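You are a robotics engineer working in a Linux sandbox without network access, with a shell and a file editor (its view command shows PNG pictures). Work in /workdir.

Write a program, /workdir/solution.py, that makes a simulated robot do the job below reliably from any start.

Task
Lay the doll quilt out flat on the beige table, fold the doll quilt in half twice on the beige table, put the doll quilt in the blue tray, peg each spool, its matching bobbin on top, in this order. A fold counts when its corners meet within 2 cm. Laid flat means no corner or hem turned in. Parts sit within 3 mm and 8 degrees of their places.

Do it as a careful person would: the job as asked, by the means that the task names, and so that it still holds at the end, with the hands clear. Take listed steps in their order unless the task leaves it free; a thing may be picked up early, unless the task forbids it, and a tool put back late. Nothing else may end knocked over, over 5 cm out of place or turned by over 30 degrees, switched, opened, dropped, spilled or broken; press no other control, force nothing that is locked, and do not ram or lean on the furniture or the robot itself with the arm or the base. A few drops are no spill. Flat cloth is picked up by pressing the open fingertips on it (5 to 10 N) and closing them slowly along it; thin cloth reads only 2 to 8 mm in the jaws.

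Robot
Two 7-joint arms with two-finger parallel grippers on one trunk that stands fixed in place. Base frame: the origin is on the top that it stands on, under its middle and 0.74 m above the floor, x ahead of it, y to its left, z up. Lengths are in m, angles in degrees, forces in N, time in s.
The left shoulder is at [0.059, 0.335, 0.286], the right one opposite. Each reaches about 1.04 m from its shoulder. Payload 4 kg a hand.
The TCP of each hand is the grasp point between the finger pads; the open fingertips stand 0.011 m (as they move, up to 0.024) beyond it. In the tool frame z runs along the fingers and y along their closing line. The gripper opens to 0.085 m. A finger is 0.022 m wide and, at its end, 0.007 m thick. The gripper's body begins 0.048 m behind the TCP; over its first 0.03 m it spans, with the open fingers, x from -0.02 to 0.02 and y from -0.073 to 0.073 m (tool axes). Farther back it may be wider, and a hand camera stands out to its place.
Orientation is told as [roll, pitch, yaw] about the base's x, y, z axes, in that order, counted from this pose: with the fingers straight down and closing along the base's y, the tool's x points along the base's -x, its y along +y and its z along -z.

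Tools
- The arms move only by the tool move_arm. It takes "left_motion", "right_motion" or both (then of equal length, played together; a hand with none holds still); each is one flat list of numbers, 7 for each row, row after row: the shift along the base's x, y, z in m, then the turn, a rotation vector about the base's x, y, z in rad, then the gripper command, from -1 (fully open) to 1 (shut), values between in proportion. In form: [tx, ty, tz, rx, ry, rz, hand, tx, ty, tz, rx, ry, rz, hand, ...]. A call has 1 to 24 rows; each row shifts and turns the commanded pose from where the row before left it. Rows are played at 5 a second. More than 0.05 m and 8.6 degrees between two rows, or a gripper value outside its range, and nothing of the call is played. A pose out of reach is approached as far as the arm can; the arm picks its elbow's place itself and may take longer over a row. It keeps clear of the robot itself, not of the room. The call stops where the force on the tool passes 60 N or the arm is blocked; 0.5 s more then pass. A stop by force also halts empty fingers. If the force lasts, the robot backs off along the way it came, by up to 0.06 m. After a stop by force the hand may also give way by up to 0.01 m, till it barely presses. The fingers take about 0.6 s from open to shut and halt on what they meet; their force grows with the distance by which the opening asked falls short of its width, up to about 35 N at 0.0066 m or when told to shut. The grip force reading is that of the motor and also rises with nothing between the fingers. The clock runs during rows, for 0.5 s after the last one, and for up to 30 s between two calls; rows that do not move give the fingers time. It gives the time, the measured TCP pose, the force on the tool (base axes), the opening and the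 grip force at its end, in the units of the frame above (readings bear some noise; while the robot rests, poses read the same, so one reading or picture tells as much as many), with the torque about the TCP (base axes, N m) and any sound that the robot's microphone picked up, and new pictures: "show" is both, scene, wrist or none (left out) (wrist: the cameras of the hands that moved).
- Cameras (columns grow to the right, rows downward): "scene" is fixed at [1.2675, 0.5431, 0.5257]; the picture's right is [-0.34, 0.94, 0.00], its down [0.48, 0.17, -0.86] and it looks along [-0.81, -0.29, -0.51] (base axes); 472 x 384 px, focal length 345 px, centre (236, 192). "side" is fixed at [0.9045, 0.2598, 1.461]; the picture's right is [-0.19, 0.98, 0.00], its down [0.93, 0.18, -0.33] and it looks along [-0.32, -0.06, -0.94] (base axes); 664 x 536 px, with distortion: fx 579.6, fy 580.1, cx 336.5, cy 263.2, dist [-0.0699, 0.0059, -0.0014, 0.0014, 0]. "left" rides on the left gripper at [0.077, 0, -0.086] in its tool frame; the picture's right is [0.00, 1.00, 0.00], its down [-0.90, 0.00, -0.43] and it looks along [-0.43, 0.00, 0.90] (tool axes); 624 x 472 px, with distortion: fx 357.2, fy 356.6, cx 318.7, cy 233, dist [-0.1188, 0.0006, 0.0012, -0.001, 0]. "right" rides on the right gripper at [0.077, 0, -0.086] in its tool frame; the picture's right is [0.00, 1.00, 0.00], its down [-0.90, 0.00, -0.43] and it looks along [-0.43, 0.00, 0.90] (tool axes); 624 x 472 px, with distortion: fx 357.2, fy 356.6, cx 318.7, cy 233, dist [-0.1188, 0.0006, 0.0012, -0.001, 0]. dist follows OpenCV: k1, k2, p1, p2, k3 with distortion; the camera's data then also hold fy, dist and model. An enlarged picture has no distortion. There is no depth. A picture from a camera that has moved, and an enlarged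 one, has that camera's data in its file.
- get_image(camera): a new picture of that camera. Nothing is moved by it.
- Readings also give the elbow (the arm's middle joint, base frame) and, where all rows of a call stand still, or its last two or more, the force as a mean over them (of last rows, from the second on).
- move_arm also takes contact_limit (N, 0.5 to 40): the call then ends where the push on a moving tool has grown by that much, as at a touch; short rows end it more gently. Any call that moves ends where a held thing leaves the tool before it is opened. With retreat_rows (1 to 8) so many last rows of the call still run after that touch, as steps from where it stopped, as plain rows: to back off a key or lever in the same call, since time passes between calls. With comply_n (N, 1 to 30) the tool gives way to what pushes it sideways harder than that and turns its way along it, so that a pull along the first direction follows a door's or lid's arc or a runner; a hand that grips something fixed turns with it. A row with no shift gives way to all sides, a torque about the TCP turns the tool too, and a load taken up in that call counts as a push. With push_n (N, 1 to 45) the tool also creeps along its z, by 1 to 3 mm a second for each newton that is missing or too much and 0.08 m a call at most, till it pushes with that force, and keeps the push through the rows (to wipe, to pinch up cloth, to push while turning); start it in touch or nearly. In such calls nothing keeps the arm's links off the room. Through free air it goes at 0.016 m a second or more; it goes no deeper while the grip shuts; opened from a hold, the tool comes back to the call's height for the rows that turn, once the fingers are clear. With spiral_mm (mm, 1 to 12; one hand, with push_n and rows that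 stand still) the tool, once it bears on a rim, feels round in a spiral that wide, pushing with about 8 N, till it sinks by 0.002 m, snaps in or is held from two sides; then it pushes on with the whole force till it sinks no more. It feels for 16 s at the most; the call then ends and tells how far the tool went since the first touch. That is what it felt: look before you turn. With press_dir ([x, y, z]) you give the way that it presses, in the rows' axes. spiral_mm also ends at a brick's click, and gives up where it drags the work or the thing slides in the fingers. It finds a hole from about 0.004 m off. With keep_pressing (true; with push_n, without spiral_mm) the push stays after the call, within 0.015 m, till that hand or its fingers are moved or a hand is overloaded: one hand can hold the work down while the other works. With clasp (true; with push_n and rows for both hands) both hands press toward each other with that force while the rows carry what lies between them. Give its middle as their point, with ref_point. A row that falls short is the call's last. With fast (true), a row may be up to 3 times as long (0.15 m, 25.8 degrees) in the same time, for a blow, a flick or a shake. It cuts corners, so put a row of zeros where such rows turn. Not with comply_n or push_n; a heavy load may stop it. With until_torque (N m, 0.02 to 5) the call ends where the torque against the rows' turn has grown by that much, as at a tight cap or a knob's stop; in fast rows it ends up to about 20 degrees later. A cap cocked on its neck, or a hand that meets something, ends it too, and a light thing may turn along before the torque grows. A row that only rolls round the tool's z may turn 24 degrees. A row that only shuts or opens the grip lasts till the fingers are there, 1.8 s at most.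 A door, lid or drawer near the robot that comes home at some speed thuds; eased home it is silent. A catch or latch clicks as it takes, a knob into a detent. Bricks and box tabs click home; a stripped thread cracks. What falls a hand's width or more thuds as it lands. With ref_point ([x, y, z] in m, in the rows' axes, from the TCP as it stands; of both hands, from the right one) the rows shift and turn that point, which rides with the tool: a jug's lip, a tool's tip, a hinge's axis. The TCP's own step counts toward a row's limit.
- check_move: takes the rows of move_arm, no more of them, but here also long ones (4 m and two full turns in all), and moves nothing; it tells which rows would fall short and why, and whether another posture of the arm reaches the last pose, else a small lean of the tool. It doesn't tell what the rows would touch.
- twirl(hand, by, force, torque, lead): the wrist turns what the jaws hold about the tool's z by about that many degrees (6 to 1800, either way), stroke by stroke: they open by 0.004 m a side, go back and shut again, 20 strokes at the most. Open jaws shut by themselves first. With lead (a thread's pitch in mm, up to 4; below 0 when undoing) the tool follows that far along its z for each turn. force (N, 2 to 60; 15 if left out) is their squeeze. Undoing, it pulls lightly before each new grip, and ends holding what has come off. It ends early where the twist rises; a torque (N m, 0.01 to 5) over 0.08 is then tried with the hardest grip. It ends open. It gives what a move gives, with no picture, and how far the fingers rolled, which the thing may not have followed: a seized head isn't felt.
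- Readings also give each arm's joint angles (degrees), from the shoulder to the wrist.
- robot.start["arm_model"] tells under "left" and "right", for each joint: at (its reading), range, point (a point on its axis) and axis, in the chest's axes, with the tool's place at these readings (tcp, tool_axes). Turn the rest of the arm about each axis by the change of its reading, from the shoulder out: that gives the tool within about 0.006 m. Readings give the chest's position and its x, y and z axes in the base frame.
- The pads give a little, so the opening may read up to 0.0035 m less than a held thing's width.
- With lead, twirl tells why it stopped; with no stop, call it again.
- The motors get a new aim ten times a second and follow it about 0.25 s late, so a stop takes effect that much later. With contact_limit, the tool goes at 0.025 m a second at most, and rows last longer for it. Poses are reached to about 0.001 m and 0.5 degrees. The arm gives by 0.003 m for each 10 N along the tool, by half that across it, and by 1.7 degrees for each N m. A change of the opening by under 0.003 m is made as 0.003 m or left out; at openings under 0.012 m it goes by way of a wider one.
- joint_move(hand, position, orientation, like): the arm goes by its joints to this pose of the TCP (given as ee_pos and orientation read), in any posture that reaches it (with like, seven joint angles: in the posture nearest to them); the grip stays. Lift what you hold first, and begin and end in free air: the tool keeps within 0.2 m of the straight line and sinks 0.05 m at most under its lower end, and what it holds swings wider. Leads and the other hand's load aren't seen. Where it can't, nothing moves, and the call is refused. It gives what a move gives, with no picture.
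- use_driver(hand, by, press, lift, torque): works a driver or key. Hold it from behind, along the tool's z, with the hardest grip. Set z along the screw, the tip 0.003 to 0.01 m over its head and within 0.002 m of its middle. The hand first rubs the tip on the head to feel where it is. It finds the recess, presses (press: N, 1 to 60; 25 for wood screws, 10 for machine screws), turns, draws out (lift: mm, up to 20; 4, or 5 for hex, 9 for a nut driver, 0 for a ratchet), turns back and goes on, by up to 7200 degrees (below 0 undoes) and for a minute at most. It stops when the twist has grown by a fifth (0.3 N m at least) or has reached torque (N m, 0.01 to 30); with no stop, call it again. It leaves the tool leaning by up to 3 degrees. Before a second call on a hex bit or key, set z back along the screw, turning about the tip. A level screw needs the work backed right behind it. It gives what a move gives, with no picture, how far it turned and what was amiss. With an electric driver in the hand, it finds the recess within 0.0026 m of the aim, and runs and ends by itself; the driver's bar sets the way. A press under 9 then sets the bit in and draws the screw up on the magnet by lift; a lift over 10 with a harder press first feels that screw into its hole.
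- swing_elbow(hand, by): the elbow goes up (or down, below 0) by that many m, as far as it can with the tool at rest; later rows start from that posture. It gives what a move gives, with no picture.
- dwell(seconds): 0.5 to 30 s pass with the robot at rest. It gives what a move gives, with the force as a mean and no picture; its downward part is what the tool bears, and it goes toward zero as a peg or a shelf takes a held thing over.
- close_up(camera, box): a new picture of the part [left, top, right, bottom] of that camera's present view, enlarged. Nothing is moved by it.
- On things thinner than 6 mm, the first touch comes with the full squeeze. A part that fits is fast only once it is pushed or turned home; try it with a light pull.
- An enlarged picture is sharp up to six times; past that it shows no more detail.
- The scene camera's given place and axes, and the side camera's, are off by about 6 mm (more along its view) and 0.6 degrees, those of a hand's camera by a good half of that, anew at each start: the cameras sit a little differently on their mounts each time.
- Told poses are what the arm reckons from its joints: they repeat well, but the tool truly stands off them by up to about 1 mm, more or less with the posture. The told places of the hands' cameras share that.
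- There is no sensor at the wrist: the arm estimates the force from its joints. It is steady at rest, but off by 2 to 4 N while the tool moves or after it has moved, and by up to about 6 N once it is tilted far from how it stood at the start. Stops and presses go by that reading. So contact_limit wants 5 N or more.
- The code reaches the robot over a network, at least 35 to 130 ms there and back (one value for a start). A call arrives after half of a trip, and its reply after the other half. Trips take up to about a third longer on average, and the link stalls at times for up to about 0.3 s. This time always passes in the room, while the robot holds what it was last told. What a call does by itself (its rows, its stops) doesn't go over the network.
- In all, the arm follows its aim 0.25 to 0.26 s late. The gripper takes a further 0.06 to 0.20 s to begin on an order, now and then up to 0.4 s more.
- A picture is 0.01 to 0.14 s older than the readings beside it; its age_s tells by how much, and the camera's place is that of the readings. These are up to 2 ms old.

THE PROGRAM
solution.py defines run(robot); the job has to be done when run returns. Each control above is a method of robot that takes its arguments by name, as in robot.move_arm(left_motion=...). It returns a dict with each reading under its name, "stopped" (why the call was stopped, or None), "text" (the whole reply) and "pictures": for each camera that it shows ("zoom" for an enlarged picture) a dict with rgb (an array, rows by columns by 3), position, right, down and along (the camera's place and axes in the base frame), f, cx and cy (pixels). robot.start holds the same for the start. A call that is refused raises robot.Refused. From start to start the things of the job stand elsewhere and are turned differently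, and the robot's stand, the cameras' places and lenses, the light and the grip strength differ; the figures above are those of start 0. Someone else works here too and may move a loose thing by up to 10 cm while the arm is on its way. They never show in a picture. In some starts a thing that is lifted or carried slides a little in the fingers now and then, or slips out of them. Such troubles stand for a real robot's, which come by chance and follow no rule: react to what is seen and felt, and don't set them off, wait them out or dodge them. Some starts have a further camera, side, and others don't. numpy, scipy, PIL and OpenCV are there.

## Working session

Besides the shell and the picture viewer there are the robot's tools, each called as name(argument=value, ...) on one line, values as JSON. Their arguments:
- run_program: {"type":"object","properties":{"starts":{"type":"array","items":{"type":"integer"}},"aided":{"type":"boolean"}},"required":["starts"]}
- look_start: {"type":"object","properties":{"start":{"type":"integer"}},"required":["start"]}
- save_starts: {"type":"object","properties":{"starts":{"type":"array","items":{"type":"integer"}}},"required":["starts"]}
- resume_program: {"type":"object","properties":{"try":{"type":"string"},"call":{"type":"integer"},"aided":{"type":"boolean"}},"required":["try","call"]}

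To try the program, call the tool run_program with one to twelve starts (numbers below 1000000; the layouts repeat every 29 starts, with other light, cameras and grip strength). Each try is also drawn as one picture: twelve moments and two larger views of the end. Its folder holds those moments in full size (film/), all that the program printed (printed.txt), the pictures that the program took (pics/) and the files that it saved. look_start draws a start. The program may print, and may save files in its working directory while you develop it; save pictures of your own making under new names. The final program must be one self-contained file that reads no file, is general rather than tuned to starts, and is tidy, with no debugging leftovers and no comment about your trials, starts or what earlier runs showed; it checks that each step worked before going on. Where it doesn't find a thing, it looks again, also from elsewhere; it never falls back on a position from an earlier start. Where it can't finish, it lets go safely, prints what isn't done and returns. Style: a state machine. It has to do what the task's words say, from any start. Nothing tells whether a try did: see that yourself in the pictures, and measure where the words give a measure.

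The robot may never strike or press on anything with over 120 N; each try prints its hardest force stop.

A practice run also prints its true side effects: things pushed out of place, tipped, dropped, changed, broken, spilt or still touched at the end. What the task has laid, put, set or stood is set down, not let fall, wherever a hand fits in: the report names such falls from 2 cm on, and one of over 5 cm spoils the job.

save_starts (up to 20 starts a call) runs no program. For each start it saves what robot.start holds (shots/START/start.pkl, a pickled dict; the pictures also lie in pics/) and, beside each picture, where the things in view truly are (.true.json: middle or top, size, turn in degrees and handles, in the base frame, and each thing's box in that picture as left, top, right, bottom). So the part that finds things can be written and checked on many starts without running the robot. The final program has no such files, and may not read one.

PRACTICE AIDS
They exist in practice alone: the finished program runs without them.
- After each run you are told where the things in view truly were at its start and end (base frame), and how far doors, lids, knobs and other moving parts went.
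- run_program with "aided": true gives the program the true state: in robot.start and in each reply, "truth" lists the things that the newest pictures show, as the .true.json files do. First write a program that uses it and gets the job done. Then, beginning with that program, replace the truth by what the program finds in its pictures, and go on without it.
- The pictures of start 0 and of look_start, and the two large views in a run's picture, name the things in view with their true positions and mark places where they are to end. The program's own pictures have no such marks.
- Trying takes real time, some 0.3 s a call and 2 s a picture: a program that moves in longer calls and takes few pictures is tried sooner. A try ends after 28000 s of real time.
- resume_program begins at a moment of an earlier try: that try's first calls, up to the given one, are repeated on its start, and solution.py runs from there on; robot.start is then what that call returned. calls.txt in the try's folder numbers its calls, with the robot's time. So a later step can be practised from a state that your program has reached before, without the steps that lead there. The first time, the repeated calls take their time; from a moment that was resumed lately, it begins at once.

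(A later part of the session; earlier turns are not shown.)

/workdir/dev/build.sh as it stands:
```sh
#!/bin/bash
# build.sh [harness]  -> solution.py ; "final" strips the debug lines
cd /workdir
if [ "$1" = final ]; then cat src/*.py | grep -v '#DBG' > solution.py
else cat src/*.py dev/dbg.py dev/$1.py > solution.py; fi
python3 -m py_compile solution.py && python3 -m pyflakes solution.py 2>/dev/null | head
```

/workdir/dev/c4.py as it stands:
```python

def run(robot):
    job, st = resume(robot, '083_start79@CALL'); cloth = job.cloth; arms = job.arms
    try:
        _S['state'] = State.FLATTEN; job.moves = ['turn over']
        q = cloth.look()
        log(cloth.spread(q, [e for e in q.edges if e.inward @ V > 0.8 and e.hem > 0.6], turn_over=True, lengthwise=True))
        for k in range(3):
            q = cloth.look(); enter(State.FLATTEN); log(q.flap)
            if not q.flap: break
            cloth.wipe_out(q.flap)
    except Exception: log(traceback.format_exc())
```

```bash
cd /workdir && cat src/f_cloth.py
```

```text
# ---------------------------------------------------------------------------- handling the quilt

@dataclass
class Pinch:
    """Where open fingertips press on the cloth, and how the hand shifts while they close."""
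    xy: np.ndarray
    yaw: float
    lean: float
    width: float
    shift: tuple = (0.0, 0.0)


def stance(hand, direction, span):
    """The yaw and lean of one of two hands side by side, the left one toward the direction.

    Hands that are close lean apart, to keep their wrists clear of each other.
    """
    return direction + 180, np.interp(span, [0.13, 0.22], [9.0, 0.0]) * (-1 if hand == "left" else 1)


def pair(middle, z, direction, span, **way):
    """Way points for both hands side by side."""
    ways = {}
    for hand, side in zip(HANDS, (1, -1)):
        yaw, lean = stance(hand, direction, span)
        ways[hand] = dict(p=at(middle + side * span / 2 * along(direction), z), yaw=yaw,
                          tilt="reach" if span > 0.22 or z > 0.26 else leaning(yaw, lean)) | way
    return ways


def by_faces(tip, toward, pitch, gap=0.0, lean=0.0):
    """The way point of a hand that takes cloth by its two faces.

    The fingers are pitched toward a direction, one of them above the other; tip is the lower one's.
    """
    axes = tool_axes(0.0, pitch * along(toward)) @ tool_axes(0.0).T @ tool_axes(toward + 90, leaning(toward + 90, lean))
    yaw, tilt = attitude(axes)
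    return dict(p=tip - axes @ [0, np.sign(pitch) * gap / 2, tip_reach(gap)], yaw=yaw, tilt=tilt, gap=gap)


def all_in_reach(hand, ways):
    return all(in_reach(hand, way["p"], way["yaw"], way["tilt"]) for way in ways)


class QuiltHandler:
    """Looks at, spreads, folds and carries the quilt.

    Cloth is always lifted clear and then drawn over the table as it is lowered, so that it
    comes to lie straight behind the hands. One layer is pinched up from above. Several layers
    would shift on each other that way, so they are slid over the table's front edge and taken
    by their faces.
    """

    HELD_GAP = 0.0009
    OVERHANG = 0.021
    PITCH = 45.0
    SCOOP = ((0.0, -0.027), (0.0, -0.016), (-0.005, -0.008), (-0.007, 0.0), (-0.003, 0.008), (0.002, 0.012))
    ROLL = ((0.04, 0.03, 25), (0.1, 0.045, 5), (0.2, 0.05, -5), (0.4, 0.05, -10), (0.6, 0.048, -10), (0.8, 0.042, -10),
            (0.93, 0.03, -20), (1.0, 0.018, -45))
    INTO_TRAY = ((0.145, 0.215, 30), (0.145, 0.168, 30), (0.10, 0.158, 30), (0.05, 0.135, 35), (0.005, 0.10, 35),
                 (-0.027, 0.068, 35), (-0.048, 0.046, 30), (-0.06, 0.034, 25))

    def __init__(self, arms, eyes, scene):
        self.arms, self.eyes, self.scene = arms, eyes, scene
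        self.area = None
        self.untouched = False
        self.drawn = np.zeros(2)
        self.curl = 0.0
        self.expected = None

    def look(self):
        """Finds the quilt's whole outline from above, with more pictures where one doesn't do."""
        scene, middle = self.scene, self.area.centre
        near = scene.quilt.centre if scene.quilt else middle if self.expected is None else self.expected
        self.expected = None
        spots = [middle + u * U + v * V for u, v in ((0.27, 0.1), (-0.3, -0.05), (0.27, -0.12), (0, 0))]
        aim, views = near, []
        for _ in range(5):
            hand = "right" if -0.15 < (aim - middle) @ U < 0.12 and (aim - middle) @ V < 0.15 else "left"
            self.arms.park(HANDS[hand == "left"])
            offset, height = (0.11, 0.51) if hand == "right" else (0.0, 0.42)
            views.append(self.eyes.look_down(hand, aim - offset * U, height, TABLE_YAW + 180))
            scene.note_furniture(views[-1])
            quilt = find_quilt(views, near, scene)
            if quilt is None:
                aim, views = spots[0], []
                near, spots = aim, spots[1:] + spots[:1]
            elif len(quilt.hidden):
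                aim = 0.7 * quilt.hidden[len(quilt.hidden) // 2] + 0.3 * quilt.centre
            else:
                scene.quilt, self.untouched = quilt, True
                show(quilt)  #DBG
                return quilt
        scene.quilt = None
        for hand in HANDS:
            self.strip_off(hand)
        raise Mishap("the whole quilt doesn't show")

    def strip_off(self, hand):
        """Trails any cloth that clings to a hand over the work area, and pulls free while the other hand holds it down."""
        arms, area, other = self.arms, self.area, HANDS[hand == "left"]
        outward = area.axes[0] if hand == "left" else -area.axes[0]
        low, high = (pair(area.centre + 0.07 * outward, z, area.angle, 0.14, gap=0.02) for z in (0.04, 0.15))
        log('STRIP', hand)  #DBG
        arms.park(other)
        behind = at(area.centre - 0.08 * outward, 0.28)
        arms.travel(hand, behind, low[hand]["yaw"], reaching_tilt(hand, behind), height=0.28)
        arms.go(hand, low[hand])
        arms.go(other, dict(high[other], p=high[other]["p"] - at(0.12 * outward, 0.0)), high[other], low[other])
        arms.go(other, dict(p=at(arms.pos(other), 0.005)), step=0.005, contact_limit=10)
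        arms.go(hand, dict(p=at(arms.pos(hand)[:2] + 0.06 * outward, 0.25)), may_stop=True)
        self.release(HANDS, 0.02)

    def feasible(self, pinches):
        """Gives each pinch the least lean that its hand can take there; tells whether all have one."""
        obstacles = self.scene.obstacles(cloth=False)
        for hand, pinch in pinches.items():
            for lean in sorted(pinch.lean + np.arange(-30, 31, 2), key=lambda lean: abs(lean - pinch.lean)):
                tilt = leaning(pinch.yaw, lean)
                axes = tool_axes(pinch.yaw, tilt)
                if (all(in_reach(hand, at(pinch.xy, z), pinch.yaw, tilt) for z in (0.02, 0.12))
                        and norm(pinch.xy - WRIST_TO_TCP * axes[:2, 2] - SHOULDER[HANDS[hand == "left"]][:2]) > 0.15
                        and clearance(at(pinch.xy, 0.022), axes, pinch.width, obstacles) > 0.005):
                    pinch.lean = lean
                    break
            else:
                return False
        return True

    def touch(self, pinches, quilt):
        """Sets the open fingertips on the cloth, after a closer look at each spot."""
        arms, self.untouched = self.arms, False
        ways = {h: [dict(p=at(p.xy, 0.10), yaw=p.yaw, tilt=leaning(p.yaw, p.lean), gap=p.width)] for h, p in pinches.items()}
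        if len(pinches) == 2:
            apart = pinches["left"].xy - pinches["right"].xy
            aside = unit(apart) * max(0.32 - norm(apart), 0.0) / 2
            for hand, side in zip(HANDS, (1, -1)):
                ways[hand].insert(0, dict(ways[hand][0], p=at(pinches[hand].xy + side * aside, 0.17)))
        else:
            (hand, only), = pinches.items()
            arms.park(HANDS[hand == "left"])
            ways[hand].insert(0, dict(ways[hand][0], p=at(only.xy, 0.17)))
        arms.move(ways)
        for hand, pinch in pinches.items():
            if norm(arms.pos(hand) - at(pinch.xy, 0.10)) > 0.006:
                raise Mishap("the %s hand doesn't get to the quilt" % hand)
            if quilt is None: continue  #DBG
            drift = quilt.drift(self.eyes.look(hand), pinch.xy)
            if drift is not None:
                pinch.xy = pinch.xy + drift
            elif not quilt.still_at(self.eyes.last, pinch.xy):
                raise Mishap("the quilt has moved")
        arms.move({h: [dict(p=at(p.xy, 0.036), yaw=p.yaw, tilt=leaning(p.yaw, p.lean))] for h, p in pinches.items()})
        arms.move({h: [dict(p=at(p.xy, 0.005))] for h, p in pinches.items()}, step=0.005, contact_limit=6)
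        mark('touch', arms)  #DBG

    def pinch(self, pinches, quilt):
        """Presses the open fingertips on the cloth and closes them along it."""
        arms = self.arms
        self.touch(pinches, quilt)
        arms.play({h: [[*np.divide(p.shift, 4), 0, 0, 0, 0, grip] for grip in np.linspace(arms.grip[h], 1, 5)[1:]]
                   + [[0, 0, 0, 0, 0, 0, 1]] for h, p in pinches.items()}, push_n=7)
        mark('closed', arms)  #DBG
        self.check_grip(pinches)

    def check_grip(self, hands):
        for hand in hands:
            if self.arms.gap(hand) < self.HELD_GAP:
                raise Mishap("the %s hand has no cloth" % hand)

    def carry(self, pairs, step=0.045):
        self.arms.move({h: [ways[h] for ways in pairs] for h in HANDS}, step=step)
        mark('carried', self.arms)  #DBG
        self.check_grip(HANDS)

    def held_pair(self):
        """The middle between the hands, and the direction and distance from the right one to the left."""
        left, right = (self.arms.pos(h)[:2] for h in HANDS)
        return (left + right) / 2, heading(left - right), norm(left - right)

    def release(self, hands, gap):
        """Opens the fingers and draws them out of the cloth, the two hands away from each other."""
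        arms = self.arms
        arms.set_gap(hands, gap)
        out = {h: arms.pos(h) - 0.05 * arms.axes(h)[:, 2] for h in hands}
        ways = {h: [dict(p=p), dict(p=at(p, max(p[2], 0.13)))] for h, p in out.items()}
        if len(hands) == 2:
            middle, direction, span = self.held_pair()
            for hand, way in pair(middle, 0.2, direction, max(span, 0.32)).items():
                ways[hand].append(dict(p=way["p"], tilt="reach"))
        while arms.move(ways, may_stop=True) and "left the tool" in arms.read["stopped"]:
            pass
        mark('released', arms)  #DBG

    def put_down(self):
        """After a mishap, lowers whatever cloth is still held onto the work area and lets go."""
        arms, area = self.arms, self.area
        shut = [h for h in HANDS if arms.grip[h] > 0.99]
        if any(arms.gap(h) >= self.HELD_GAP and arms.pos(h)[2] > 0.06 for h in shut):
            middle, direction, span = self.held_pair()
            high = 0.39
            path = [(area.centre + 0.06 * V, high), (area.centre + 0.03 * V, 0.2), (area.centre - 0.1 * V, 0.05)]
            if len(shut) == 2:
                pairs = [pair(middle, high, direction, span)] + [pair(xy, z, area.angle, span) for xy, z in path]
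                ways = {h: [ways[h] for ways in pairs] for h in HANDS}
            else:
                ways = {h: [dict(p=at(xy, z), tilt="reach") for xy, z in [(arms.pos(h), high)] + path] for h in shut}
            arms.move(ways, may_stop=True)
            self.scene.quilt = None
        if shut:
            self.release(shut, 0.04)

    def slide(self, hand, shift, turn=0.0, step=0.012):
        """Slides all layers together under the pressing fingertips, then lifts the hand off."""
        arms, count = self.arms, 2 + int(max(norm(shift) / step, abs(turn) / 3))
        arms.play({hand: [[*shift / count, 0, 0, 0, np.radians(turn) / count, arms.grip[hand]]] * count}, push_n=5)
        mark('slid', arms)  #DBG
        arms.go(hand, dict(p=at(arms.pos(hand), 0.1)))

    def tow(self, quilt):
        """Drags a quilt that lies off to the left into both hands' reach, by the near end of a hem, which draws that hem straight."""
        i = (quilt.outline @ unit(1.1 * V - U) + 0.02 * quilt.is_hem).argmax()
        spot = Pinch(quilt.outline[i] + 0.036 * quilt.inward_at(i), TABLE_YAW + 180, 0.0, 0.03)
        if not self.feasible({"left": spot}):
            return False
        log('TOW', spot.xy @ np.c_[U, V], spot.lean)  #DBG
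        self.touch({"left": spot}, quilt)
        goal = self.area.centre + 0.12 * V - 0.02 * U
        self.slide("left", goal - spot.xy, step=0.025)
        self.scene.quilt, self.expected, self.drawn = None, goal + 0.15 * U, -V
        return True

    def drape(self, quilt, skip):
        """Lifts the quilt by a corner, or the likeliest thing to one, and draws it out along its diagonal."""
        arms, hand = self.arms, "left"
        merit = (np.minimum(quilt.turn, 90) / 90 + quilt.is_hem + 4 * np.linalg.norm(quilt.outline - quilt.centre, axis=1))
        choices = []
        for i in np.argsort(-merit):
            if len(choices) <= skip and all(norm(quilt.outline[i] - c.xy) > 0.05 for c in choices):
                inward = quilt.inward_at(i)
                options = [Pinch(quilt.outline[i] + 0.037 * inward, heading(inward) + turn, 0.0, 0.048, 0.024 * inward) for turn in (0, 180)]
                choices += [p for p in options if self.feasible({hand: p})][:1]
        if not choices:
            raise Mishap("no edge of the quilt is in reach")
        log('DRAPE', skip, round(choices[-1].xy @ U, 3), round(choices[-1].xy @ V, 3))  #DBG
        self.pinch({hand: choices[-1]}, quilt)
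        forward = -unit(self.area.axes.sum(0))
        ways = [dict(p=at(self.area.centre + d * forward, z), yaw=heading(forward) - 90, tilt="reach")
                for d, z in ((-0.28, 0.48), (-0.23, 0.34), (0.12, 0.07), (0.21, 0.04))]
        arms.go(hand, dict(p=at(arms.pos(hand), 0.12)), dict(p=at((arms.pos(hand)[:2] + quilt.centre) / 2, 0.36), tilt="reach"), ways[0])
        mark('hanging', arms)  #DBG
        self.check_grip([hand])
        arms.go(hand, *ways[1:], step=0.035)
        self.release([hand], 0.05)
        self.scene.quilt, self.drawn = None, forward
        return True

    def edge_pinches(self, edge, inset, depth, width, lengthwise=False):
        """A pinch near each end of an edge, across it or along it, or None if the hands can't get there."""
        for give in ((0, 0), (0.025, 0), (0, 0.025), (0.05, 0), (0, 0.05)):
            spots = edge.spots(inset + give[0], inset + give[1])
            if abs(wrap(heading(spots[0] - spots[1]) - TABLE_YAW - 35)) > 90:
                spots.reverse()
            apart, pinches = spots[0] - spots[1], {}
            for hand, spot, side in zip(HANDS, spots, (1, -1)):
                xy = spot + depth * edge.inward
                pinches[hand] = (Pinch(xy, heading(apart) + 90, 0.0, width, -side * width / 2 * unit(apart)) if lengthwise else
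                                 Pinch(xy, *stance(hand, heading(apart), norm(apart)), width, width / 2 * edge.inward))
            if norm(apart) > (0.225 if lengthwise else 0.13) and self.feasible(pinches):
                return pinches
        return None

    def room_for(self, middles, span):
        """The least narrowing of the span, and shift along the work area, that keep low hands about these middles off all things."""
        things, axis = cKDTree(self.scene.obstacles(cloth=False)[:, :2]), self.area.axes[0]
        for less, shift in product(np.arange(0, 0.13, 0.01), (0, 0.01, -0.01, 0.02, -0.02, 0.03, -0.03)):
            if things.query([xy + (shift + side * (span - less) / 2) * axis for xy in middles for side in (1, -1)])[0].min() > 0.03:
                break
        log('room', less, shift)  #DBG
        return less, shift * axis

    def spread(self, quilt, edges, turn_over=False, lengthwise=False):
        """Lifts the quilt by the best of these edges, pulls that taut and lays it down square.

        The best is a long hem that trailed when the quilt was last laid down. Pinches along the
< truncated lines 288-309 >
...  self.carry([hands((middle + quilt.centre) / 2, 0.3, direction, span),
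                    hands(centre - 0.08 * forward, 0.39, (direction + area.angle) / 2, span),
                    hands(centre - 0.16 * forward, 0.39, area.angle, span)])
        taut = hands(centre - 0.16 * forward, 0.39, area.angle, max(span, 0.37))
        arms.move({h: [dict(p=taut[h]["p"])] for h in HANDS}, step=0.004, contact_limit=5)
        log('stretch', round(span, 3), round(self.held_pair()[2], 3))  #DBG
        self.check_grip(HANDS)
        span = max(span, self.held_pair()[2] - 0.008)
        less, shift = self.room_for([centre + d * forward for d in (0.07, 0.1, 0.13, 0.16, 0.19)], span + 0.06 * lengthwise)
        centre, span = centre + shift, span - less
        ending = ((0.145, 0.036),) if lengthwise else ((0.145, 0.07), (0.11, 0.033))
        for path in (((-0.21, 0.35), (-0.18, 0.29), (0.03, 0.10)), ending):
            self.carry([hands(centre + d * forward, z, area.angle, span) for d, z in path], step=0.03)
        if lengthwise or not turn_over:
            ahead, aside = (0.02, 0.025) if lengthwise else (0.045, 0.004)
            arms.move({h: [dict(p=at(arms.pos(h), 0.015))] for h in HANDS}, step=0.005, contact_limit=5)
            arms.play({h: [[*(ahead * forward + outward * aside * area.axes[0]) / 4, 0, 0, 0, 0, grip]
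                           for grip in np.linspace(1, grip_command(0.05), 5)[1:]] for h, outward in zip(HANDS, (1, -1))}, push_n=5)
        self.release(HANDS, 0.05)
        self.scene.quilt, self.drawn = None, forward
        return True

    def wipe_out(self, flap):
        """Turns out a flap that lies on top: the shut fingertips slide under it, lift it over and press it down."""
        arms, inward, width = self.arms, flap.inward, flap.width
        for hand, turn in product(HANDS[::-1], (0, 180)):
            spot = Pinch(flap.place + 0.011 * inward, heading(inward) + turn, 0.0, 0.0)
            if self.feasible({hand: spot}) and abs(spot.lean) < 5:
                break
        else:
            return False
        log('WIPE', hand, turn, flap.place @ np.c_[U, V], width)  #DBG
        arc = [(2 * width + 0.02, 0.03), (2 * width + 0.02, 0.003), (1.8 * width, 0.003), (1.5 * width, 0.55 * width),
               (width, 0.7 * width), (-0.008, 0.55 * width)]
        ways = [dict(p=at(spot.xy + d * inward, z + tip_reach(0.0))) for d, z in arc]
        self.untouched = False
        arms.park(HANDS[hand == "left"])
        arms.travel(hand, ways[0]["p"], spot.yaw, leaning(spot.yaw, spot.lean), gap=0.0)
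        arms.go(hand, *ways[1:], step=0.006)
        arms.go(hand, dict(p=at(arms.pos(hand), 0.01)), step=0.005, contact_limit=5)
        mark('wiped', arms)  #DBG
        arms.go(hand, dict(p=at(arms.pos(hand), 0.1)))
        return True

    def smooth(self, quilt):
        """Presses on a whole hem and drags the quilt by it, which draws out the rucks behind."""
        arms, area = self.arms, self.area
        hems = [edge for edge in quilt.edges if edge.hem > 0.85 and edge.length > 0.27 and abs(edge.inward @ area.axes[1]) > 0.8]
        drags = []
        for edge in hems:
            spots = self.edge_pinches(edge, 0.06 if quilt.sides_tucked else 0.035, 0.024, 0.02)
            forward = -np.sign(edge.inward @ area.axes[1]) * area.axes[1]
            lead = (edge.points.mean(0) - area.centre) @ forward
            if spots and lead < QUILT_SIDE / 2 + 0.03:
                drags.append((np.ptp(edge.depths) + 0.2 * lead, edge, spots, forward, lead))
        if not drags:
            return False
        _, edge, spots, forward, lead = min(drags, key=lambda drag: drag[0])
        log('SMOOTH', round(lead, 3), forward @ V)  #DBG
        self.touch(spots, quilt)
        middle, _, span = self.held_pair()
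        aside = (middle - area.centre) @ area.axes[0] - np.clip((edge.points.mean(0) - area.centre) @ area.axes[0], -0.03, 0.03)
        goal = area.centre + (max(QUILT_SIDE / 2, lead + np.clip(0.5 * (1 - quilt.share), 0.045, 0.09)) - 0.024) * forward + aside * area.axes[0]
        less, shift = self.room_for([goal - 0.03 * forward, goal, goal + 0.015 * forward], span)
        arms.play({h: [[*(way["p"] - arms.pos(h))[:2] / 7, 0, 0, 0, 0, arms.grip[h]]] * 7
                   for h, way in pair(goal + shift, 0.0, area.angle, span + 0.008 - less).items()}, push_n=5)
        self.release(HANDS, 0.02)
        self.scene.quilt = None
        return True

    def press_corners(self, quilt):
        """Presses each corner down, in a few dabs from inside toward its tip, and notes how far the worst still curls."""
        arms, (lengthwise, crosswise) = self.arms, quilt.box.axes
        self.curl, gaps = 1.0, []
        for corners, out in ((quilt.corners[:2], crosswise), (quilt.corners[:1:-1], -crosswise)):
            sides = dict(zip(HANDS, (lengthwise, -lengthwise)))
            pinches = {h: Pinch(corner - 0.034 * sides[h] - 0.043 * out, *stance(h, quilt.box.angle, QUILT_SIDE), 0.03)
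                       for h, corner in zip(HANDS, corners)}
            if not self.feasible(pinches):
                return False
            log('IRON')  #DBG
            self.touch(pinches, quilt)
            arms.play({h: [[0, 0, 0, 0, 0, 0, arms.grip[h]]] for h in HANDS}, push_n=8)
            for aside, ahead in ((0.023, 0.0), (0.0, 0.02)):
                dab = {h: [(0, 0, 0.012), (0, 0, 0), at(aside * sides[h] + ahead * out, 0), (0, 0, -0.012), (0, 0, 0), (0, 0, 0)] for h in HANDS}
                arms.play({h: [[*shift, 0, 0, 0, arms.grip[h]] for shift in dab[h]] for h in HANDS})
                mark('dab', arms)  #DBG
            tips = {h: arms.pos(h)[:2] + 0.011 * sides[h] + 0.023 * out for h in HANDS}
            arms.move({h: [dict(p=at(arms.pos(h), 0.09)), camera_at(at(tips[h] + 0.035 * (sides[h] + out), 0.216), heading(-out), 0.0)]
                       for h in HANDS}, may_stop=True)
            gaps += [corner_gap(self.eyes.look(h), tips[h], (-sides[h], -out)) for h in HANDS]
            log('curls', np.round(gaps, 4), qtruth())  #DBG
        self.curl = max(gaps)
        return True

    @property
    def lane(self):
        """How far along the table the folded quilt's middle has to lie to pass by the tray."""
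        return max(float((self.scene.tray.rim(0.01) @ U).max()) + QUILT_SIDE / 4 + 0.035, 0.3)

    def first_fold_pinches(self, quilt):
        """A pinch at either end of the quilt's middle line across the table, or None if the hands can't get there."""
        ends = quilt.corners.reshape(2, 2, 2).mean(1)
        direction = heading(ends[0] - ends[1])
        pinches = {h: Pinch(end - side * 0.0165 * along(direction), direction, 0.0, 0.05) for h, end, side in zip(HANDS, ends, (1, -1))}
        return pinches if self.feasible(pinches) else None

    def fold_once(self, quilt):
        """Lifts the flat quilt along its middle and lays the two halves down on each other, square to the front edge."""
        arms = self.arms
        self.touch(self.first_fold_pinches(quilt), quilt)
        arms.play({h: [[0, 0, 0, 0, 0, 0, grip_command(gap)] for gap in (0.041, 0.032, 0.023)] for h in HANDS}, push_n=7)
        mark('ridge', self.arms)  #DBG
        shut = [[0, 0, 0, 0, 0, 0, grip_command(gap)] for gap in (0.013, 0.0)]
        if arms.play({h: [[0, 0, 0.007, 0, 0, 0, arms.grip[h]]] + shut for h in HANDS}, may_stop=True):
            log('   closing again')  #DBG
            arms.play({h: shut for h in HANDS})
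        mark('closed', self.arms)  #DBG
        self.check_grip(HANDS)
        middle, direction, span = self.held_pair()
        goal, angle = (self.lane - 0.07) * U + (FRONT_EDGE + QUILT_SIDE / 2 + 0.04) * V, heading(V)
        self.carry([pair(middle, 0.05, direction, span, yaw=direction), pair(middle + 0.04 * U, 0.2, direction, span, yaw=direction)]
                   + [pair(goal + behind * U, z, angle, span, yaw=angle) for behind, z in
                      ((0.31, 0.20), (0.29, 0.178), (0.21, 0.152), (0.15, 0.12), (0.07, 0.053), (0.03, 0.034), (0.0, 0.034))], step=0.03)
        self.release(HANDS, 0.05)
        self.scene.quilt, self.expected = None, goal + 0.07 * U

    def press_on(self, quilt, spot):
        """Sets the right hand's open fingertips on the folded quilt; gives the spot as a closer look found it."""
        pinch = Pinch(spot, quilt.box.angle + 90, 0.0, FULL_GAP)
        if not self.feasible({"right": pinch}):
            raise Mishap("the right hand can't get onto the quilt")
        self.touch({"right": pinch}, quilt)
        return pinch.xy

    def lined_up(self, quilt):
        """Whether the folded quilt lies in the lane, square to the front edge."""
        box = quilt.box
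        return abs(box.angle - TABLE_YAW) < 5 and -0.025 < box.centre @ U - self.lane < 0.03

    def line_up(self, quilt):
        box = quilt.box
        spot = self.press_on(quilt, box.centre)
        self.slide("right", (self.lane - spot @ U) * U, TABLE_YAW - box.angle)

    def slide_out(self, quilt):
        """Slides the folded quilt's front end over the table's edge; gives its corners as closer looks then find them."""
        arms, corners, inward = self.arms, quilt.corners, quilt.box.axes[1]
        end = corners[2:].mean(0)
        spots = [end + 0.075 * inward, corners[:2].mean(0) - 0.04 * inward]
        found = self.press_on(quilt, spots[0])
        shift = inward * (FRONT_EDGE - self.OVERHANG - (end + found - spots[0]) @ V) / (inward @ V)
        self.slide("right", shift)
        shift, moved = shift + found - spots[0], []
        for spot in spots:
            arms.go("right", dict(p=at(spot + shift, 0.1)))
            drift = quilt.drift(self.eyes.look("right"), spot, shift, most=0.02)
            if drift is None:
                raise Mishap("the quilt didn't slide along")
            moved.append(spot + shift + drift)
        length = spots[1] - spots[0]
        turn = np.radians(wrap(heading(moved[1] - moved[0]) - heading(length))) * min(norm(length) / 0.15, 1.0)**2
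        turned = np.array([[np.cos(turn), np.sin(turn)], [-np.sin(turn), np.cos(turn)]])
        return np.array([moved[k] + (corner - spots[k]) @ turned for corner, k in zip(corners, (1, 1, 0, 0))])

    def take_front_end(self, corners, aside):
        """Takes the end that hangs over the table's edge by its faces, so far aside of its middle.

        Gives the fingertips' place, the direction of the cloth from there, and the hand's sideways lean.
        """
        arms, end = self.arms, corners[2:].mean(0)
        toward = heading(corners[:2].mean(0) - end)
        edge = (end @ U + aside) * U + FRONT_EDGE * V

        def way(inside, z, gap=FULL_GAP):
            return by_faces(at(edge + (inside - 0.008 * np.sin(np.radians(lean))) * V, z), toward, self.PITCH, gap, lean)

        for lean in range(0, 31, 3):
            under = [way(-0.055, 0.04), way(-0.05, 0.0), way(-0.03, -0.028), way(-0.012, -0.028)]
            if all_in_reach("right", under):
                break
        log('TAKE lean', lean, 'toward', round(toward - 135, 1), 'lane', round(self.lane, 3), 'corners', (corners @ np.c_[U, V] * 1000).round().tolist(), qtruth())  #DBG
        try:
            arms.go("right", dict(p=at(end, 0.1)), *under)
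            mark('under', arms)  #DBG
            arms.go("right", *[way(*place) for place in self.SCOOP], step=0.005)
        except Mishap:
            arms.go("right", way(-0.05, -0.01), way(-0.055, 0.06), may_stop=True)
            raise
        arms.go("right", *[way(*self.SCOOP[-1], gap) for gap in (0.07, 0.055, 0.04, 0.028, 0.016, 0.008, 0.0, 0.0)])
        mark('shut', arms)  #DBG
        self.check_grip(["right"])
        return arms.pos("right") + tip_reach(0.0) * arms.axes("right")[:, 2], toward, lean

    def swing(self, ways, step=0.025):
        self.arms.go("right", *ways, step=step)
        mark('swung', self.arms)  #DBG
        self.check_grip(["right"])

    def draw_out(self, tip, toward, pitch, rise=0.006):
        """Raises the upper finger and draws the lower one out from under the end of the cloth."""
        arms, away = self.arms, -np.sign(pitch) * along(toward)
        arms.go("right", *[by_faces(tip, toward, pitch, gap) for gap in (0.014, 0.026, 0.026)])
        mark('open', arms)  #DBG
        arms.go("right", *[by_faces(tip + at(d * away, z), toward, pitch, 0.026) for d, z in ((0.028, rise), (0.04, 0.07))], step=0.015)
        mark('out', arms)  #DBG
        self.scene.quilt = None

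    def fold_twice(self, quilt):
        """Rolls the strip's front half over, low and with its end bent up, till the open corner lies on the far one."""
        corners = self.slide_out(quilt)
        start, toward, lean = self.take_front_end(corners, 0.021)
        far, near, inward = corners[0], corners[3], along(toward)
        goal = start[:2] + far - near + (0.004 - 2 * (start[:2] - near) @ inward) * inward
        log('TURN goal', (goal[:2] @ np.c_[U, V]).round(4))  #DBG
        self.swing([by_faces(at(start[:2] + share * (goal - start[:2]), z), toward, pitch, lean=lean * (1 - share))
                    for share, z, pitch in self.ROLL])
        _, z, pitch = self.ROLL[-1]
        self.draw_out(at(goal, z), toward, pitch)
        self.expected = corners[:2].mean(0) - QUILT_SIDE / 4 * inward

    def hang(self, quilt):
        """Lifts the packet by its second fold till its layers hang straight; gives the spot below it."""
        start, toward, lean = self.take_front_end(self.slide_out(quilt), 0.012)
        length, inward = QUILT_SIDE / 2 - self.OVERHANG, along(toward)
        tail = start[:2] + length * inward
        self.swing([by_faces(at(tail - length * np.cos(angle) * inward, start[2] + (length + 0.01) * np.sin(angle)), toward,
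                             min(90 - np.degrees(angle), self.PITCH), lean=lean) for angle in np.radians([20, 40, 60, 75])]
                   + [by_faces(at(tail - 0.02 * inward, 0.222), toward, 0)], step=0.03)
        return tail

    def stow(self, quilt):
        """Draws the hanging packet over the tray's rim and down into the tray, square with the walls."""
        tray = self.scene.tray
        square = (tray.angle - TABLE_YAW + 45) % 90 - 45
        for toward in TABLE_YAW + square + np.array([180, 90, 270]):
            tips = [at(tray.centre + behind * along(toward) - 0.006 * along(toward + 90), z) for behind, z, _ in self.INTO_TRAY]
            lay = [by_faces(tip, toward, pitch) for tip, (_, _, pitch) in zip(tips, self.INTO_TRAY)]
            if all_in_reach("right", lay):
                break
        else:
            raise Mishap("the tray is out of reach")
        tail = self.hang(quilt)
        log('STOW toward', round(toward - TABLE_YAW), 'tray', (tray.centre @ np.c_[U, V]).round(3))  #DBG
        self.swing([by_faces(at((tail + tray.centre) / 2, 0.22), (heading(V) + toward) / 2, 10), lay[0]], step=0.035)
        self.swing(lay[1:])
        self.draw_out(tips[-1], toward, self.INTO_TRAY[-1][2], rise=0.03)
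```

```bash
cd /workdir && sed -i 's/@CALL/@114/' dev/c4.py && dev/build.sh c4 && sed -n 283,312p src/f_cloth.py && cat src/d_quilt.py && cat dev/dbg.py
```

```text
    def spread(self, quilt, edges, turn_over=False, lengthwise=False):
        """Lifts the quilt by the best of these edges, pulls that taut and lays it down square.

        The best is a long hem that trailed when the quilt was last laid down. Pinches along the
        edge take only its outermost finger's breadth, and so leave out the layers that end before.
        """
        def merit(edge, pinches):
            return min(norm(pinches["left"].xy - pinches["right"].xy), 0.28) + 0.14 * edge.hem + 0.03 * edge.inward @ self.drawn

        place = (0.038, 0.003) if lengthwise else (0.024, 0.034)
        grasps = [(edge, pinches) for edge in edges for pinches in [self.edge_pinches(edge, *place, 0.05, lengthwise)] if pinches]
        if not grasps:
            return False
        edge, pinches = max(grasps, key=lambda grasp: merit(*grasp))
        log('SPREAD', round(edge.length, 3), round(edge.hem, 2), 'lw' if lengthwise else '', 'over' if turn_over else '', _S['job'].moves[-1], [(round(float(p.xy @ U), 3), round(float(p.xy @ V), 3), int(p.lean)) for p in pinches.values()])  #DBG
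        self.pinch(pinches, quilt)
        arms, area = self.arms, self.area
        middle, direction, span = self.held_pair()
        forward = np.sign(edge.inward @ across(along(direction))) * (1 if turn_over else -1) * area.axes[1]
        centre = area.centre + np.clip((middle - quilt.centre) @ along(direction), -0.03, 0.03) * area.axes[0]

        def hands(xy, z, angle, span):
            return pair(xy, z, angle, span, yaw=angle + (90 if lengthwise else 180))

        arms.move({h: [dict(p=at(arms.pos(h), 0.12))] for h in HANDS})
        self.carry([hands((middle + quilt.centre) / 2, 0.3, direction, span),
                    hands(centre - 0.08 * forward, 0.39, (direction + area.angle) / 2, span),
                    hands(centre - 0.16 * forward, 0.39, area.angle, span)])
        taut = hands(centre - 0.16 * forward, 0.39, area.angle, max(span, 0.37))


# ---------------------------------------------------------------------------- the quilt's shape

QUILT_SIDE, QUILT_TOP = 0.335, 0.003
OUTLINE_STEP = 0.002
CORNER_GAP, CURL = 0.011, 0.011
BINDING_WIDTH = 0.007
PATCH_HUE_GAP = 6.0


@dataclass
class Edge:
    """A nearly straight stretch of the outline, running counterclockwise, and the share of it that is hem."""
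    points: np.ndarray
    hem: float

    @property
    def length(self):
        return norm(self.points[-1] - self.points[0])

    @property
    def inward(self):
        return across(unit(self.points[-1] - self.points[0]))

    @property
    def depths(self):
        """How far inside the straight line between its ends each of its points lies."""
        return (self.points - self.points[0]) @ self.inward

    def spots(self, first, last):
        """Its points so far from its first end and so far from its last."""
        walked = (self.points - self.points[0]) @ -across(self.inward)
        return [self.points[abs(walked - distance).argmin()] for distance in (first, self.length - last)]


@dataclass
class Flap:
    """Cloth that is turned in: where its tip belongs, and the direction and distance from there to its crease."""
    place: np.ndarray
    inward: np.ndarray
    width: float


class Quilt:
    """The quilt as seen from above: its outline, which parts of that are hem, and its long edges."""

    def __init__(self, plan, mask, binding):
        self.plan, self.mask, self.binding = plan, mask, binding
        self.area = mask.sum() * plan.step**2
        self.share = self.area / QUILT_SIDE**2
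        self.centre = plan.points[mask][:, :2].mean(0)
        contours, _ = cv2.findContours(mask.astype(np.uint8), cv2.RETR_EXTERNAL, cv2.CHAIN_APPROX_NONE)
        rim = ndimage.gaussian_filter1d(plan.xy(max(contours, key=len)[::-1, 0]), 1.5, axis=0, mode="wrap")
        walked = np.r_[0, np.cumsum(np.linalg.norm(np.diff(rim, axis=0), axis=1))]
        self.outline = np.stack([np.interp(np.arange(0, walked[-1], OUTLINE_STEP), walked, c) for c in rim.T], 1)
        ahead, behind = (self.direction(*span) for span in ((0, 8), (-8, 0)))
        self.turn = np.degrees(np.angle(ahead / behind))
        inward = self.direction(-3, 3) * 1j
        self.inward = np.c_[inward.real, inward.imag]
        self.hidden = self.outline[~self.probe(plan.seen, -0.007)]
        bound = np.sum([self.probe(binding, depth) for depth in np.arange(0.001, 0.0075, 0.001)], 0) > 1
        self.is_hem = ndimage.median_filter(bound & self.probe(plan.seen, -0.007), 7, mode="wrap")
        self.edges = self.straight_edges()
        self.hem_depth = morph(binding, cv2.MORPH_OPEN, 1) * ndimage.distance_transform_edt(mask) * plan.step

    def direction(self, start, end):
        """The outline's direction between two offsets from each of its points, as complex numbers."""
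        chord = (np.roll(self.outline, -end, 0) - np.roll(self.outline, -start, 0)) @ [1, 1j] + 1e-9
        return chord / abs(chord)

    def probe(self, mask, depth):
        return sample(mask.astype(np.float32), self.plan.pixel(self.outline + depth * self.inward)) > 0.5

    def inward_at(self, index):
        """The direction from a point of the outline toward the bulk of the cloth near it."""
        near = self.plan.points[self.mask][:, :2] - self.outline[index]
        return unit(near[np.linalg.norm(near, axis=1) < 0.045].mean(0))

    def covers(self, xy):
        return sample(self.mask.astype(np.float32), self.plan.pixel(xy)) > 0.5

    def straight_edges(self):
        """The long edges that run between the bends of its convex hull."""
        count = len(self.outline)
        hull = cv2.approxPolyDP(cv2.convexHull(self.outline.astype(np.float32)), 0.006, True)[:, 0]
        bends = np.sort(cKDTree(self.outline).query(hull)[1])
        runs = [np.arange(first, first + (last - first) % count + 1) % count
                for step in (1, 2, 3) for first, last in zip(bends, np.roll(bends, -step))]
        edges = [Edge(self.outline[run], self.is_hem[run].mean()) for run in runs]
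        return [edge for edge in edges if edge.length > 0.23 - 0.05 * edge.hem and edge.depths.min() > -0.018]

    def sticks_out(self, edge):
        """Whether the edge lies alone near one of its ends, another layer's hem showing a little way inside."""
        depths = np.arange(0.013, 0.1, 0.001)
        for spot in edge.spots(0.045, 0.045):
            hems = depths[sample(self.hem_depth.astype(np.float32), self.plan.pixel(spot + depths[:, None] * edge.inward)) > 0.012]
            if len(hems) and hems[-1] > 0.022:
                return True
        return False

    def hem_inside(self, depth):
        """The length of hem that shows so far inside the outline, or farther."""
        return (self.hem_depth > depth).sum() * self.plan.step**2 / BINDING_WIDTH

    def tucked(self, outward):
        """Whether the hem is missing from much of the side that faces this way."""
        return self.is_hem[self.inward @ outward < -0.8].mean() < 0.76

    @property
    def sides_tucked(self):
        return self.tucked(U) or self.tucked(-U)

    @property
    def sides_in(self):
        """Whether one of the hems that run across the table is turned in or pleated."""
        return self.box.size[0] < QUILT_SIDE - 0.013 or self.sides_tucked

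    @property
    def flap(self):
        """The longest narrow strip that lies turned over on top, or None."""
        labels, _ = ndimage.label(self.hem_depth > 0.013, np.ones((3, 3)))
        sizes = np.bincount(labels.ravel(), minlength=2)[1:]
        if sizes.max() * self.plan.step**2 < 0.04 * BINDING_WIDTH:
            return None
        strip = self.plan.points[labels == 1 + sizes.argmax()][:, :2]
        hem = strip[np.linalg.norm(strip - strip.mean(0), axis=1).argmin()]
        depth, index = cKDTree(self.outline).query(hem)
        width, inward = depth + BINDING_WIDTH / 2, unit(hem - self.outline[index])
        return Flap(self.outline[index] - width * inward, inward, width) if width < 0.045 and not self.is_hem[index] else None

    @property
    def dog_ear(self):
        """The corner that falls shortest, taken for a flap."""
        corner = self.corners[self.corner_gaps.argmax()]
        return Flap(corner, unit(self.centre - corner), self.corner_gaps.max())

    @property
    def box(self):
        """The least rectangle round it, its first axis the one nearer to the table's length."""
        middle, size, angle = cv2.minAreaRect(self.outline.astype(np.float32) * 1000)
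        turns = int(np.round((TABLE_YAW - angle) / 90))
        return Rect(np.array(middle) / 1000, angle + 90 * turns, tuple(np.roll(size, turns) / 1000))

    @property
    def corners(self):
        """Where its sides, drawn on straight, meet near each corner of its box; counterclockwise."""
        box, corners = self.box, []
        for signs in np.array([[1, 1], [-1, 1], [-1, -1], [1, -1]]):
            inset = np.array(box.size) / 2 - signs * ((self.outline - box.centre) @ box.axes.T)
            sides = [inset[(inset[:, k] < 0.03) & (abs(inset[:, 1 - k] - 0.06) < 0.022), k] for k in (0, 1)]
            inset = [np.median(side) if len(side) else 0.03 for side in sides]
            corners.append(box.centre + signs * (np.array(box.size) / 2 - inset) @ box.axes)
        return np.array(corners)

    @property
    def corner_gaps(self):
        """By how much the cloth falls short of each corner."""
        return np.where(self.covers(self.corners), 0.0, cKDTree(self.outline).query(self.corners)[0])

    def lies_out(self, slack):
        """Whether all four hems show, with their corners, and are at most so much short of their full length."""
        sides = np.linalg.norm(self.corners - np.roll(self.corners, 1, 0), axis=1)
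        return bool(sides.min() > QUILT_SIDE - slack and self.share > 1 - 3.5 * slack and self.is_hem.mean() > 0.98 - 3.5 * slack
                    and self.corner_gaps.max() < CORNER_GAP)

    @property
    def flat(self):
        return self.lies_out(0.013)

    def folded(self, times, slack=0.0):
        """Whether it is a full rectangle of the size that so many even folds leave."""
        long, short = sorted(self.box.size, reverse=True)
        half = QUILT_SIDE / 2
        longest, shortest = (QUILT_SIDE + 0.014, half + 0.009) if times == 1 else (half + 0.018, half + 0.009)
        slack += PAR.get('slack', 0.0)  #DBG
        return bool(longest - 0.03 - slack < long < longest + slack and half - 0.014 - slack < short < shortest + slack
                    and self.area > (0.88 - 4 * slack) * long * short and self.hem_inside(0.016 + slack) < 0.055)

    def drift(self, view, xy, slid=(0.0, 0.0), most=0.013):
        """How far the cloth round xy lies from where this plan has it once it is slid so far, by a closer view.

        None if the view doesn't show the same cloth there.
        """
        close = view.plan(xy + slid, 0.05, QUILT_TOP, 0.001)
        before = sample(self.plan.rgb, self.plan.pixel(View.grid(xy, 0.051 + most, QUILT_TOP, 0.001)))
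        before, now = (cv2.GaussianBlur(chroma(rgb), (0, 0), 1.5) for rgb in (before, close.rgb))
        seen = morph(close.seen, cv2.MORPH_ERODE, 3)
        misfit = cv2.matchTemplate(before, now, cv2.TM_SQDIFF, mask=seen.astype(np.uint8)) / max(seen.sum(), 1)
        misfit = cv2.resize(misfit, None, fx=5, fy=5, interpolation=cv2.INTER_CUBIC)
        least, _, pixel, _ = cv2.minMaxLoc(misfit)
        drift = ((misfit.shape[0] - 1) / 2 - np.array(pixel)) * 0.0002
        log('drift', drift.round(4), round(least / now[seen].var(0).sum(), 2))  #DBG
        return drift if least < 0.45 * now[seen].var(0).sum() and abs(drift).max() < most else None

    def still_at(self, view, xy):
        """Whether a closer view has cloth and bare table round xy about where this plan has."""
        close = view.plan(xy, 0.05, QUILT_TOP, 0.002)
        return (cloth_like(close.rgb) == self.covers(close.points))[close.seen].mean() > 0.6


def cloth_like(rgb):
    return np.linalg.norm(chroma(rgb) - chroma(TABLE_RGB), axis=-1) > 0.03


def binding_like(rgb):
    hue, saturation, _ = hsv(rgb)
    return (abs(wrap(hue + 13)) < 9.5) & (saturation > 0.38)


def corner_gap(view, corner, hems):
    """By how much the cloth falls short of a corner in a close view; hems are the directions of its two sides."""
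    plan = view.plan(corner, 0.11, QUILT_TOP, 0.001)
    binding = morph(binding_like(cv2.GaussianBlur(plan.rgb, (0, 0), 1.0)) & plan.seen, cv2.MORPH_OPEN, 1)
    places = (plan.points[binding][:, :2] - corner) @ np.transpose(hems)
    sides = [places[(places[:, k] < 0.03) & (abs(places[:, 1 - k] - 0.065) < 0.02), k] for k in (0, 1)]
    if min(map(len, sides)) < 40:
        raise Mishap("a corner of the quilt doesn't show")
    return np.sort((places - [np.percentile(side, 10) for side in sides]).sum(1))[3] / np.sqrt(2)


def find_quilt(views, near, scene):
    """The quilt in a plan pieced together from these views, or None."""
    points = View.grid(near, 0.4, QUILT_TOP, 0.001)
    plan = Plan(points, np.zeros(points.shape, np.float32), np.zeros(points.shape[:2], bool), 0.001)
    other = np.zeros_like(plan.seen)
    for view in views:
        new = view.sees(points) & ~plan.seen
        rgb = view.colours(points)
        plan.rgb[new] = rgb[new]
        plan.seen |= new
        other[new] = scene.shows_things(view, points[new], cv2.GaussianBlur(rgb, (0, 0), 1.5)[new])
    rgb = cv2.GaussianBlur(plan.rgb, (0, 0), 1.0)
    usable = morph(plan.seen, cv2.MORPH_ERODE, 2) & on_table(points, 0.004) & ~other
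    binding = binding_like(rgb) & usable
    cloth = ndimage.binary_fill_holes(morph(cloth_like(rgb) & usable, cv2.MORPH_CLOSE, 2))
    labels, count = ndimage.label(morph(cloth, cv2.MORPH_OPEN, 2))
    votes = np.bincount(labels[binding], minlength=count + 2)[1:]
    if votes.max() < 150:
        return None
    return Quilt(plan, morph(labels == 1 + votes.argmax(), cv2.MORPH_ERODE, 2), binding)


import pickle, time, traceback
PAR = {}
_LOG = open('log.txt', 'w'); _S = dict(n=0, truth=None, t=0, t0=time.time(), hard=0, calls=0)
def log(*a): print('%6.1f' % _S['t'], *a, file=_LOG, flush=True)
def keep(view, hand):
    _S['n'] += 1; name = 'v%03d_%s' % (_S['n'], hand)
    pic = dict(view.picture); ok, png = cv2.imencode('.png', pic.pop('rgb')[..., ::-1]); open(name + '.png', 'wb').write(png.tobytes())
    pickle.dump((pic, view.tcp, view.tool, view.gap, view.mount, view.cast, _S['truth']), open(name + '.pkl', 'wb'))
    log('   pic', name)
def T(name):
    return (_S.get('all') or {}).get(name)
def true_top(key):
    t = T(key[0] + (' quilting spool' if key[1] == 'spool' else ' bobbin'))
    return t and (t['centre'][:2], t['foot_top_z'], t['tilt'])
def true_rect(name):
    t = T(name); return t and (t['centre'][:2], t['yaw'])
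def true_over(self, part):
    if not _S.get('all'): return None
    s = T('peg stand'); t = true_top((part.colour, part.kind))
    pegs = peg_places(Rect(np.array(s['centre'][:2]), s['yaw'], STAND_SIZE))
    return min((np.round((np.array(t[0]) - p) * 1000, 1) for p in pegs), key=norm), t[1:]
def qtruth():
    q = T('doll quilt')
    if not q: return ''
    C = np.array(q['own_corners']); D = np.linalg.norm(C[:, None] - C[None], axis=-1)
    uv = [(int(round(c[:2] @ U * 1000)), int(round(c[:2] @ V * 1000)), int(round(c[2] * 1000))) for c in C]
    pairs = min(max(D[0, 1], D[2, 3]), max(D[0, 3], D[1, 2]))
    return 'Q %s open %.2f top %.3f pair %.0f all %.0f' % (uv, q['lies_open'], q['top_z'], pairs * 1000, D.max() * 1000)
def mark(tag, arms):
    if _S.get('state') in (State.FOLD_ONCE, State.FOLD_TWICE, State.STOW) and T('doll quilt'):
        return log('  ', tag, 'gaps', [arms.gap(h) for h in HANDS], 'R', (arms.pos('right')[:2] @ np.c_[U, V] * 1000).round().tolist(), round(arms.pos('right')[2] * 1000), qtruth())
    log('  ', tag, 'j3', [round(arms.joints(h)[2]) for h in HANDS], 'gaps', [arms.gap(h) for h in HANDS], 'Fz', [arms.read[h + '_ft_force'][2] for h in HANDS], qtruth())
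def enter(state):
    a = _S['job'].arms; _S['state'] = state
    log('== %s  real %.0f calls %d' % (state.name, time.time() - _S['t0'], _S['calls']), 'j3', [a.joints(h)[2] for h in HANDS], 'elbow v %.3f' % (np.array(a.read['left_elbow'][:2]) @ V))
    job = _S['job']; q = job.scene.quilt
    pickle.dump((state.name, job.eyes.mounts, job.eyes.cast, {k: (vars(v) if hasattr(v, '__dict__') else v) for k, v in vars(job.scene).items() if k in ('tray', 'stand', 'board')},
                 {k: vars(v) for k, v in job.scene.parts.items()}, job.scene.pegged, job.cloth.area and vars(job.cloth.area), job.arms.grip), open('state_%03d.pkl' % _S['calls'], 'wb'))
    if PAR.get('stop') and PAR['stop'](state): raise StopIteration
def show(q):
    if q is None: return log('quilt None')
    log('quilt area %.3f flat %s box %s %.1f' % (q.area / QUILT_SIDE**2, q.flat, np.round(q.box.size, 4), q.box.angle),
        'hem %.2f' % q.is_hem.mean(), qtruth())
    st = _S.get('state'); eyes = _S['job'].eyes
    ks = {State.FOLD_TWICE: (0, 3), State.STOW: (0,)}.get(st, range(4) if q.share > 0.93 and PAR.get('zoom') else ())
    C = [q.corners[k] for k in ks]
    if st is State.CHECK_TRAY and T('doll quilt'): C = [q.corners[np.linalg.norm(q.corners - corners().mean(0), axis=1).argmin()]]
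    n0 = _S['n']
    for c in C if PAR.get('zoom') else []:
        try: eyes.enlarge(at(c + 0.025 * unit(q.centre - c), 0.005), 0.055)
        except Exception as e: log('zoom failed', e)
    P = q.plan; im = np.ascontiguousarray(P.rgb[..., ::-1].clip(0, 255).astype(np.uint8))
    px = lambda p: tuple(np.round(P.pixel(p)).astype(int).tolist())
    for p in q.outline: cv2.circle(im, px(p), 0, (0, 0, 0), -1)
    for p in q.outline[q.is_hem]: cv2.circle(im, px(p), 1, (0, 255, 0), -1)
    for e in q.edges: cv2.line(im, px(e.points[0]), px(e.points[-1]), (255, 0, 0), 1)
    for c in (T('doll quilt') or {}).get('own_corners', []): cv2.drawMarker(im, px(np.array(c)), (0, 0, 255), 0, 9, 2)
    c = np.array(px(q.centre)).clip(260, im.shape[0] - 260)
    cv2.imwrite('q%03d.jpg' % n0, im[c[1] - 260:c[1] + 260, c[0] - 260:c[0] + 260][::-1])
class Spy:
    def __init__(s, robot):
        s._r = robot; s.start = robot.start; s.Refused = robot.Refused; s.seen(robot.start)
    def seen(s, r):
        _S['t'] = r.get('time_s', _S['t'])
        if r.get('truth'):
            _S['truth'] = r['truth']; _S.setdefault('all', {}).update({t['name']: t for t in r['truth']})
    def __getattr__(s, name):
        def call(**k):
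            r = getattr(s._r, name)(**k); s.seen(r); _S['calls'] += 1
            if 'left_elbow' in r and np.array(r['left_elbow'][:2]) @ V > 0.225: log('   ELBOW v %.3f' % (np.array(r['left_elbow'][:2]) @ V), r['left_ee_pos'], r['left_joint angles'])
            if r.get('stopped') and 'as much as was asked' not in r['stopped'] or 0: log('   STOP', r['stopped'][:150])
            return r
        return call
def start_no():
    import os, re
    m = re.search(r'start(\d+)', os.getcwd()); return int(m.group(1)) if m else -1
def go(robot, state=None, setup=None):
    job = _S['job'] = Job(Spy(robot))
    try:
        if setup: setup(job)
        job.run(*([state] if state else []))
    except StopIteration: log('STOPPED by harness')
    except Exception: log(traceback.format_exc()); print(traceback.format_exc()[-600:])
    log('END real %.0f calls %d' % (time.time() - _S['t0'], _S['calls']), qtruth())
def restore(job, path):
    import glob
    name, mounts, cast, rects, parts, pegged, area, grip = pickle.load(open(glob.glob(path)[0], 'rb'))
    job.eyes.mounts, job.eyes.cast = mounts, cast
    for k, v in rects.items(): setattr(job.scene, k, v and Rect(**v))
    job.scene.parts = {k: Part(**v) for k, v in parts.items()}; job.scene.pegged = pegged
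    job.cloth.area = area and Rect(**area); job.arms.grip = grip; job.scene.seen_from = {k: 0.45 for k in rects}
    return State[name]
def corners():
    return np.array(T('doll quilt')['own_corners'])[:, :2]
def run_no():
    import os, re
    m = re.search(r'(\d+)_start', os.getcwd()); return int(m.group(1)) if m else -1
def snap(tag, half=0.16):
    job = _S['job']; r = job.robot._r; P = _S.get('scenecam') or _S.setdefault('scenecam', r.get_image(camera='scene')['pictures']['scene'])
    c = np.array(T("doll quilt")["centre"]); c[2] = min(job.arms.pos(h)[2] for h in HANDS); c[2] = max(c[2] / 2, 0.02)
    d = c - np.array(P['position']); z = d @ P['along']; x, y = P['cx'] + P['f'] * (d @ P['right']) / z, P['cy'] + P['f'] * (d @ P['down']) / z; w = P['f'] * half / z
    im = r.close_up(camera='scene', box=[int(x - w), int(y - w * 0.8), int(x + w), int(y + w * 0.8)])['pictures']['zoom']['rgb']
    _S['snaps'] = _S.get('snaps', 0) + 1; cv2.imwrite('s%02d_%s.jpg' % (_S['snaps'], tag), im[..., ::-1])
def rel(tag):
    a = _S['job'].arms; C = np.array(T('doll quilt')['own_corners']); L, R = a.pos('left'), a.pos('right')
    s = unit((L - R)[:2]); f = -across(s); m = (L + R) / 2
    D = np.linalg.norm(C[:, None] - C[None], axis=-1).max()
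    log('REL %-8s' % tag, [(int((c - m)[:2] @ f * 1000), int((c - m)[:2] @ s * 1000), int(c[2] * 1000)) for c in C], 'all %.0f' % (D * 1000), 'top %.0f' % (T('doll quilt')['top_z'] * 1000), 'gaps', a.gap('left'), a.gap('right'))
def zoom(tag, hand, p, half=0.03):
    job = _S['job']; v = _S.get('zv' + hand)
    if v is None or norm(v.tcp - job.arms.pos(hand)) > 0.01: v = _S['zv' + hand] = job.eyes.look(hand)
    c = v.pixels(np.array(p)); w = half / norm(p - v.origin) * v.focal[0]
    im = job.robot._r.close_up(camera=hand, box=[int(max(c[0] - w, 0)), int(max(c[1] - w * 0.75, 0)), int(min(c[0] + w, 623)), int(min(c[1] + w * 0.75, 471))])['pictures']['zoom']['rgb']
    _S['snaps'] = _S.get('snaps', 0) + 1; cv2.imwrite('s%02d_%s.jpg' % (_S['snaps'], tag), im[..., ::-1])
def resume(robot, name):
    job = _S['job'] = Job(Spy(robot)); _S['state'] = State.FOLD_TWICE
    run, call = name.split('@'); return job, restore(job, '/workdir/runs/%s/state_%03d.pkl' % (run, int(call)))
AFTER1 = {18: '053_start18@75', 23: '053_start23@88', 4: '053_start4@107', 5: '053_start5@107', 13: '053_start13@108', 7: '053_start7@125', 6: '053_start6@152', 3: '053_start3@155', 9: '053_start9@173'}
```

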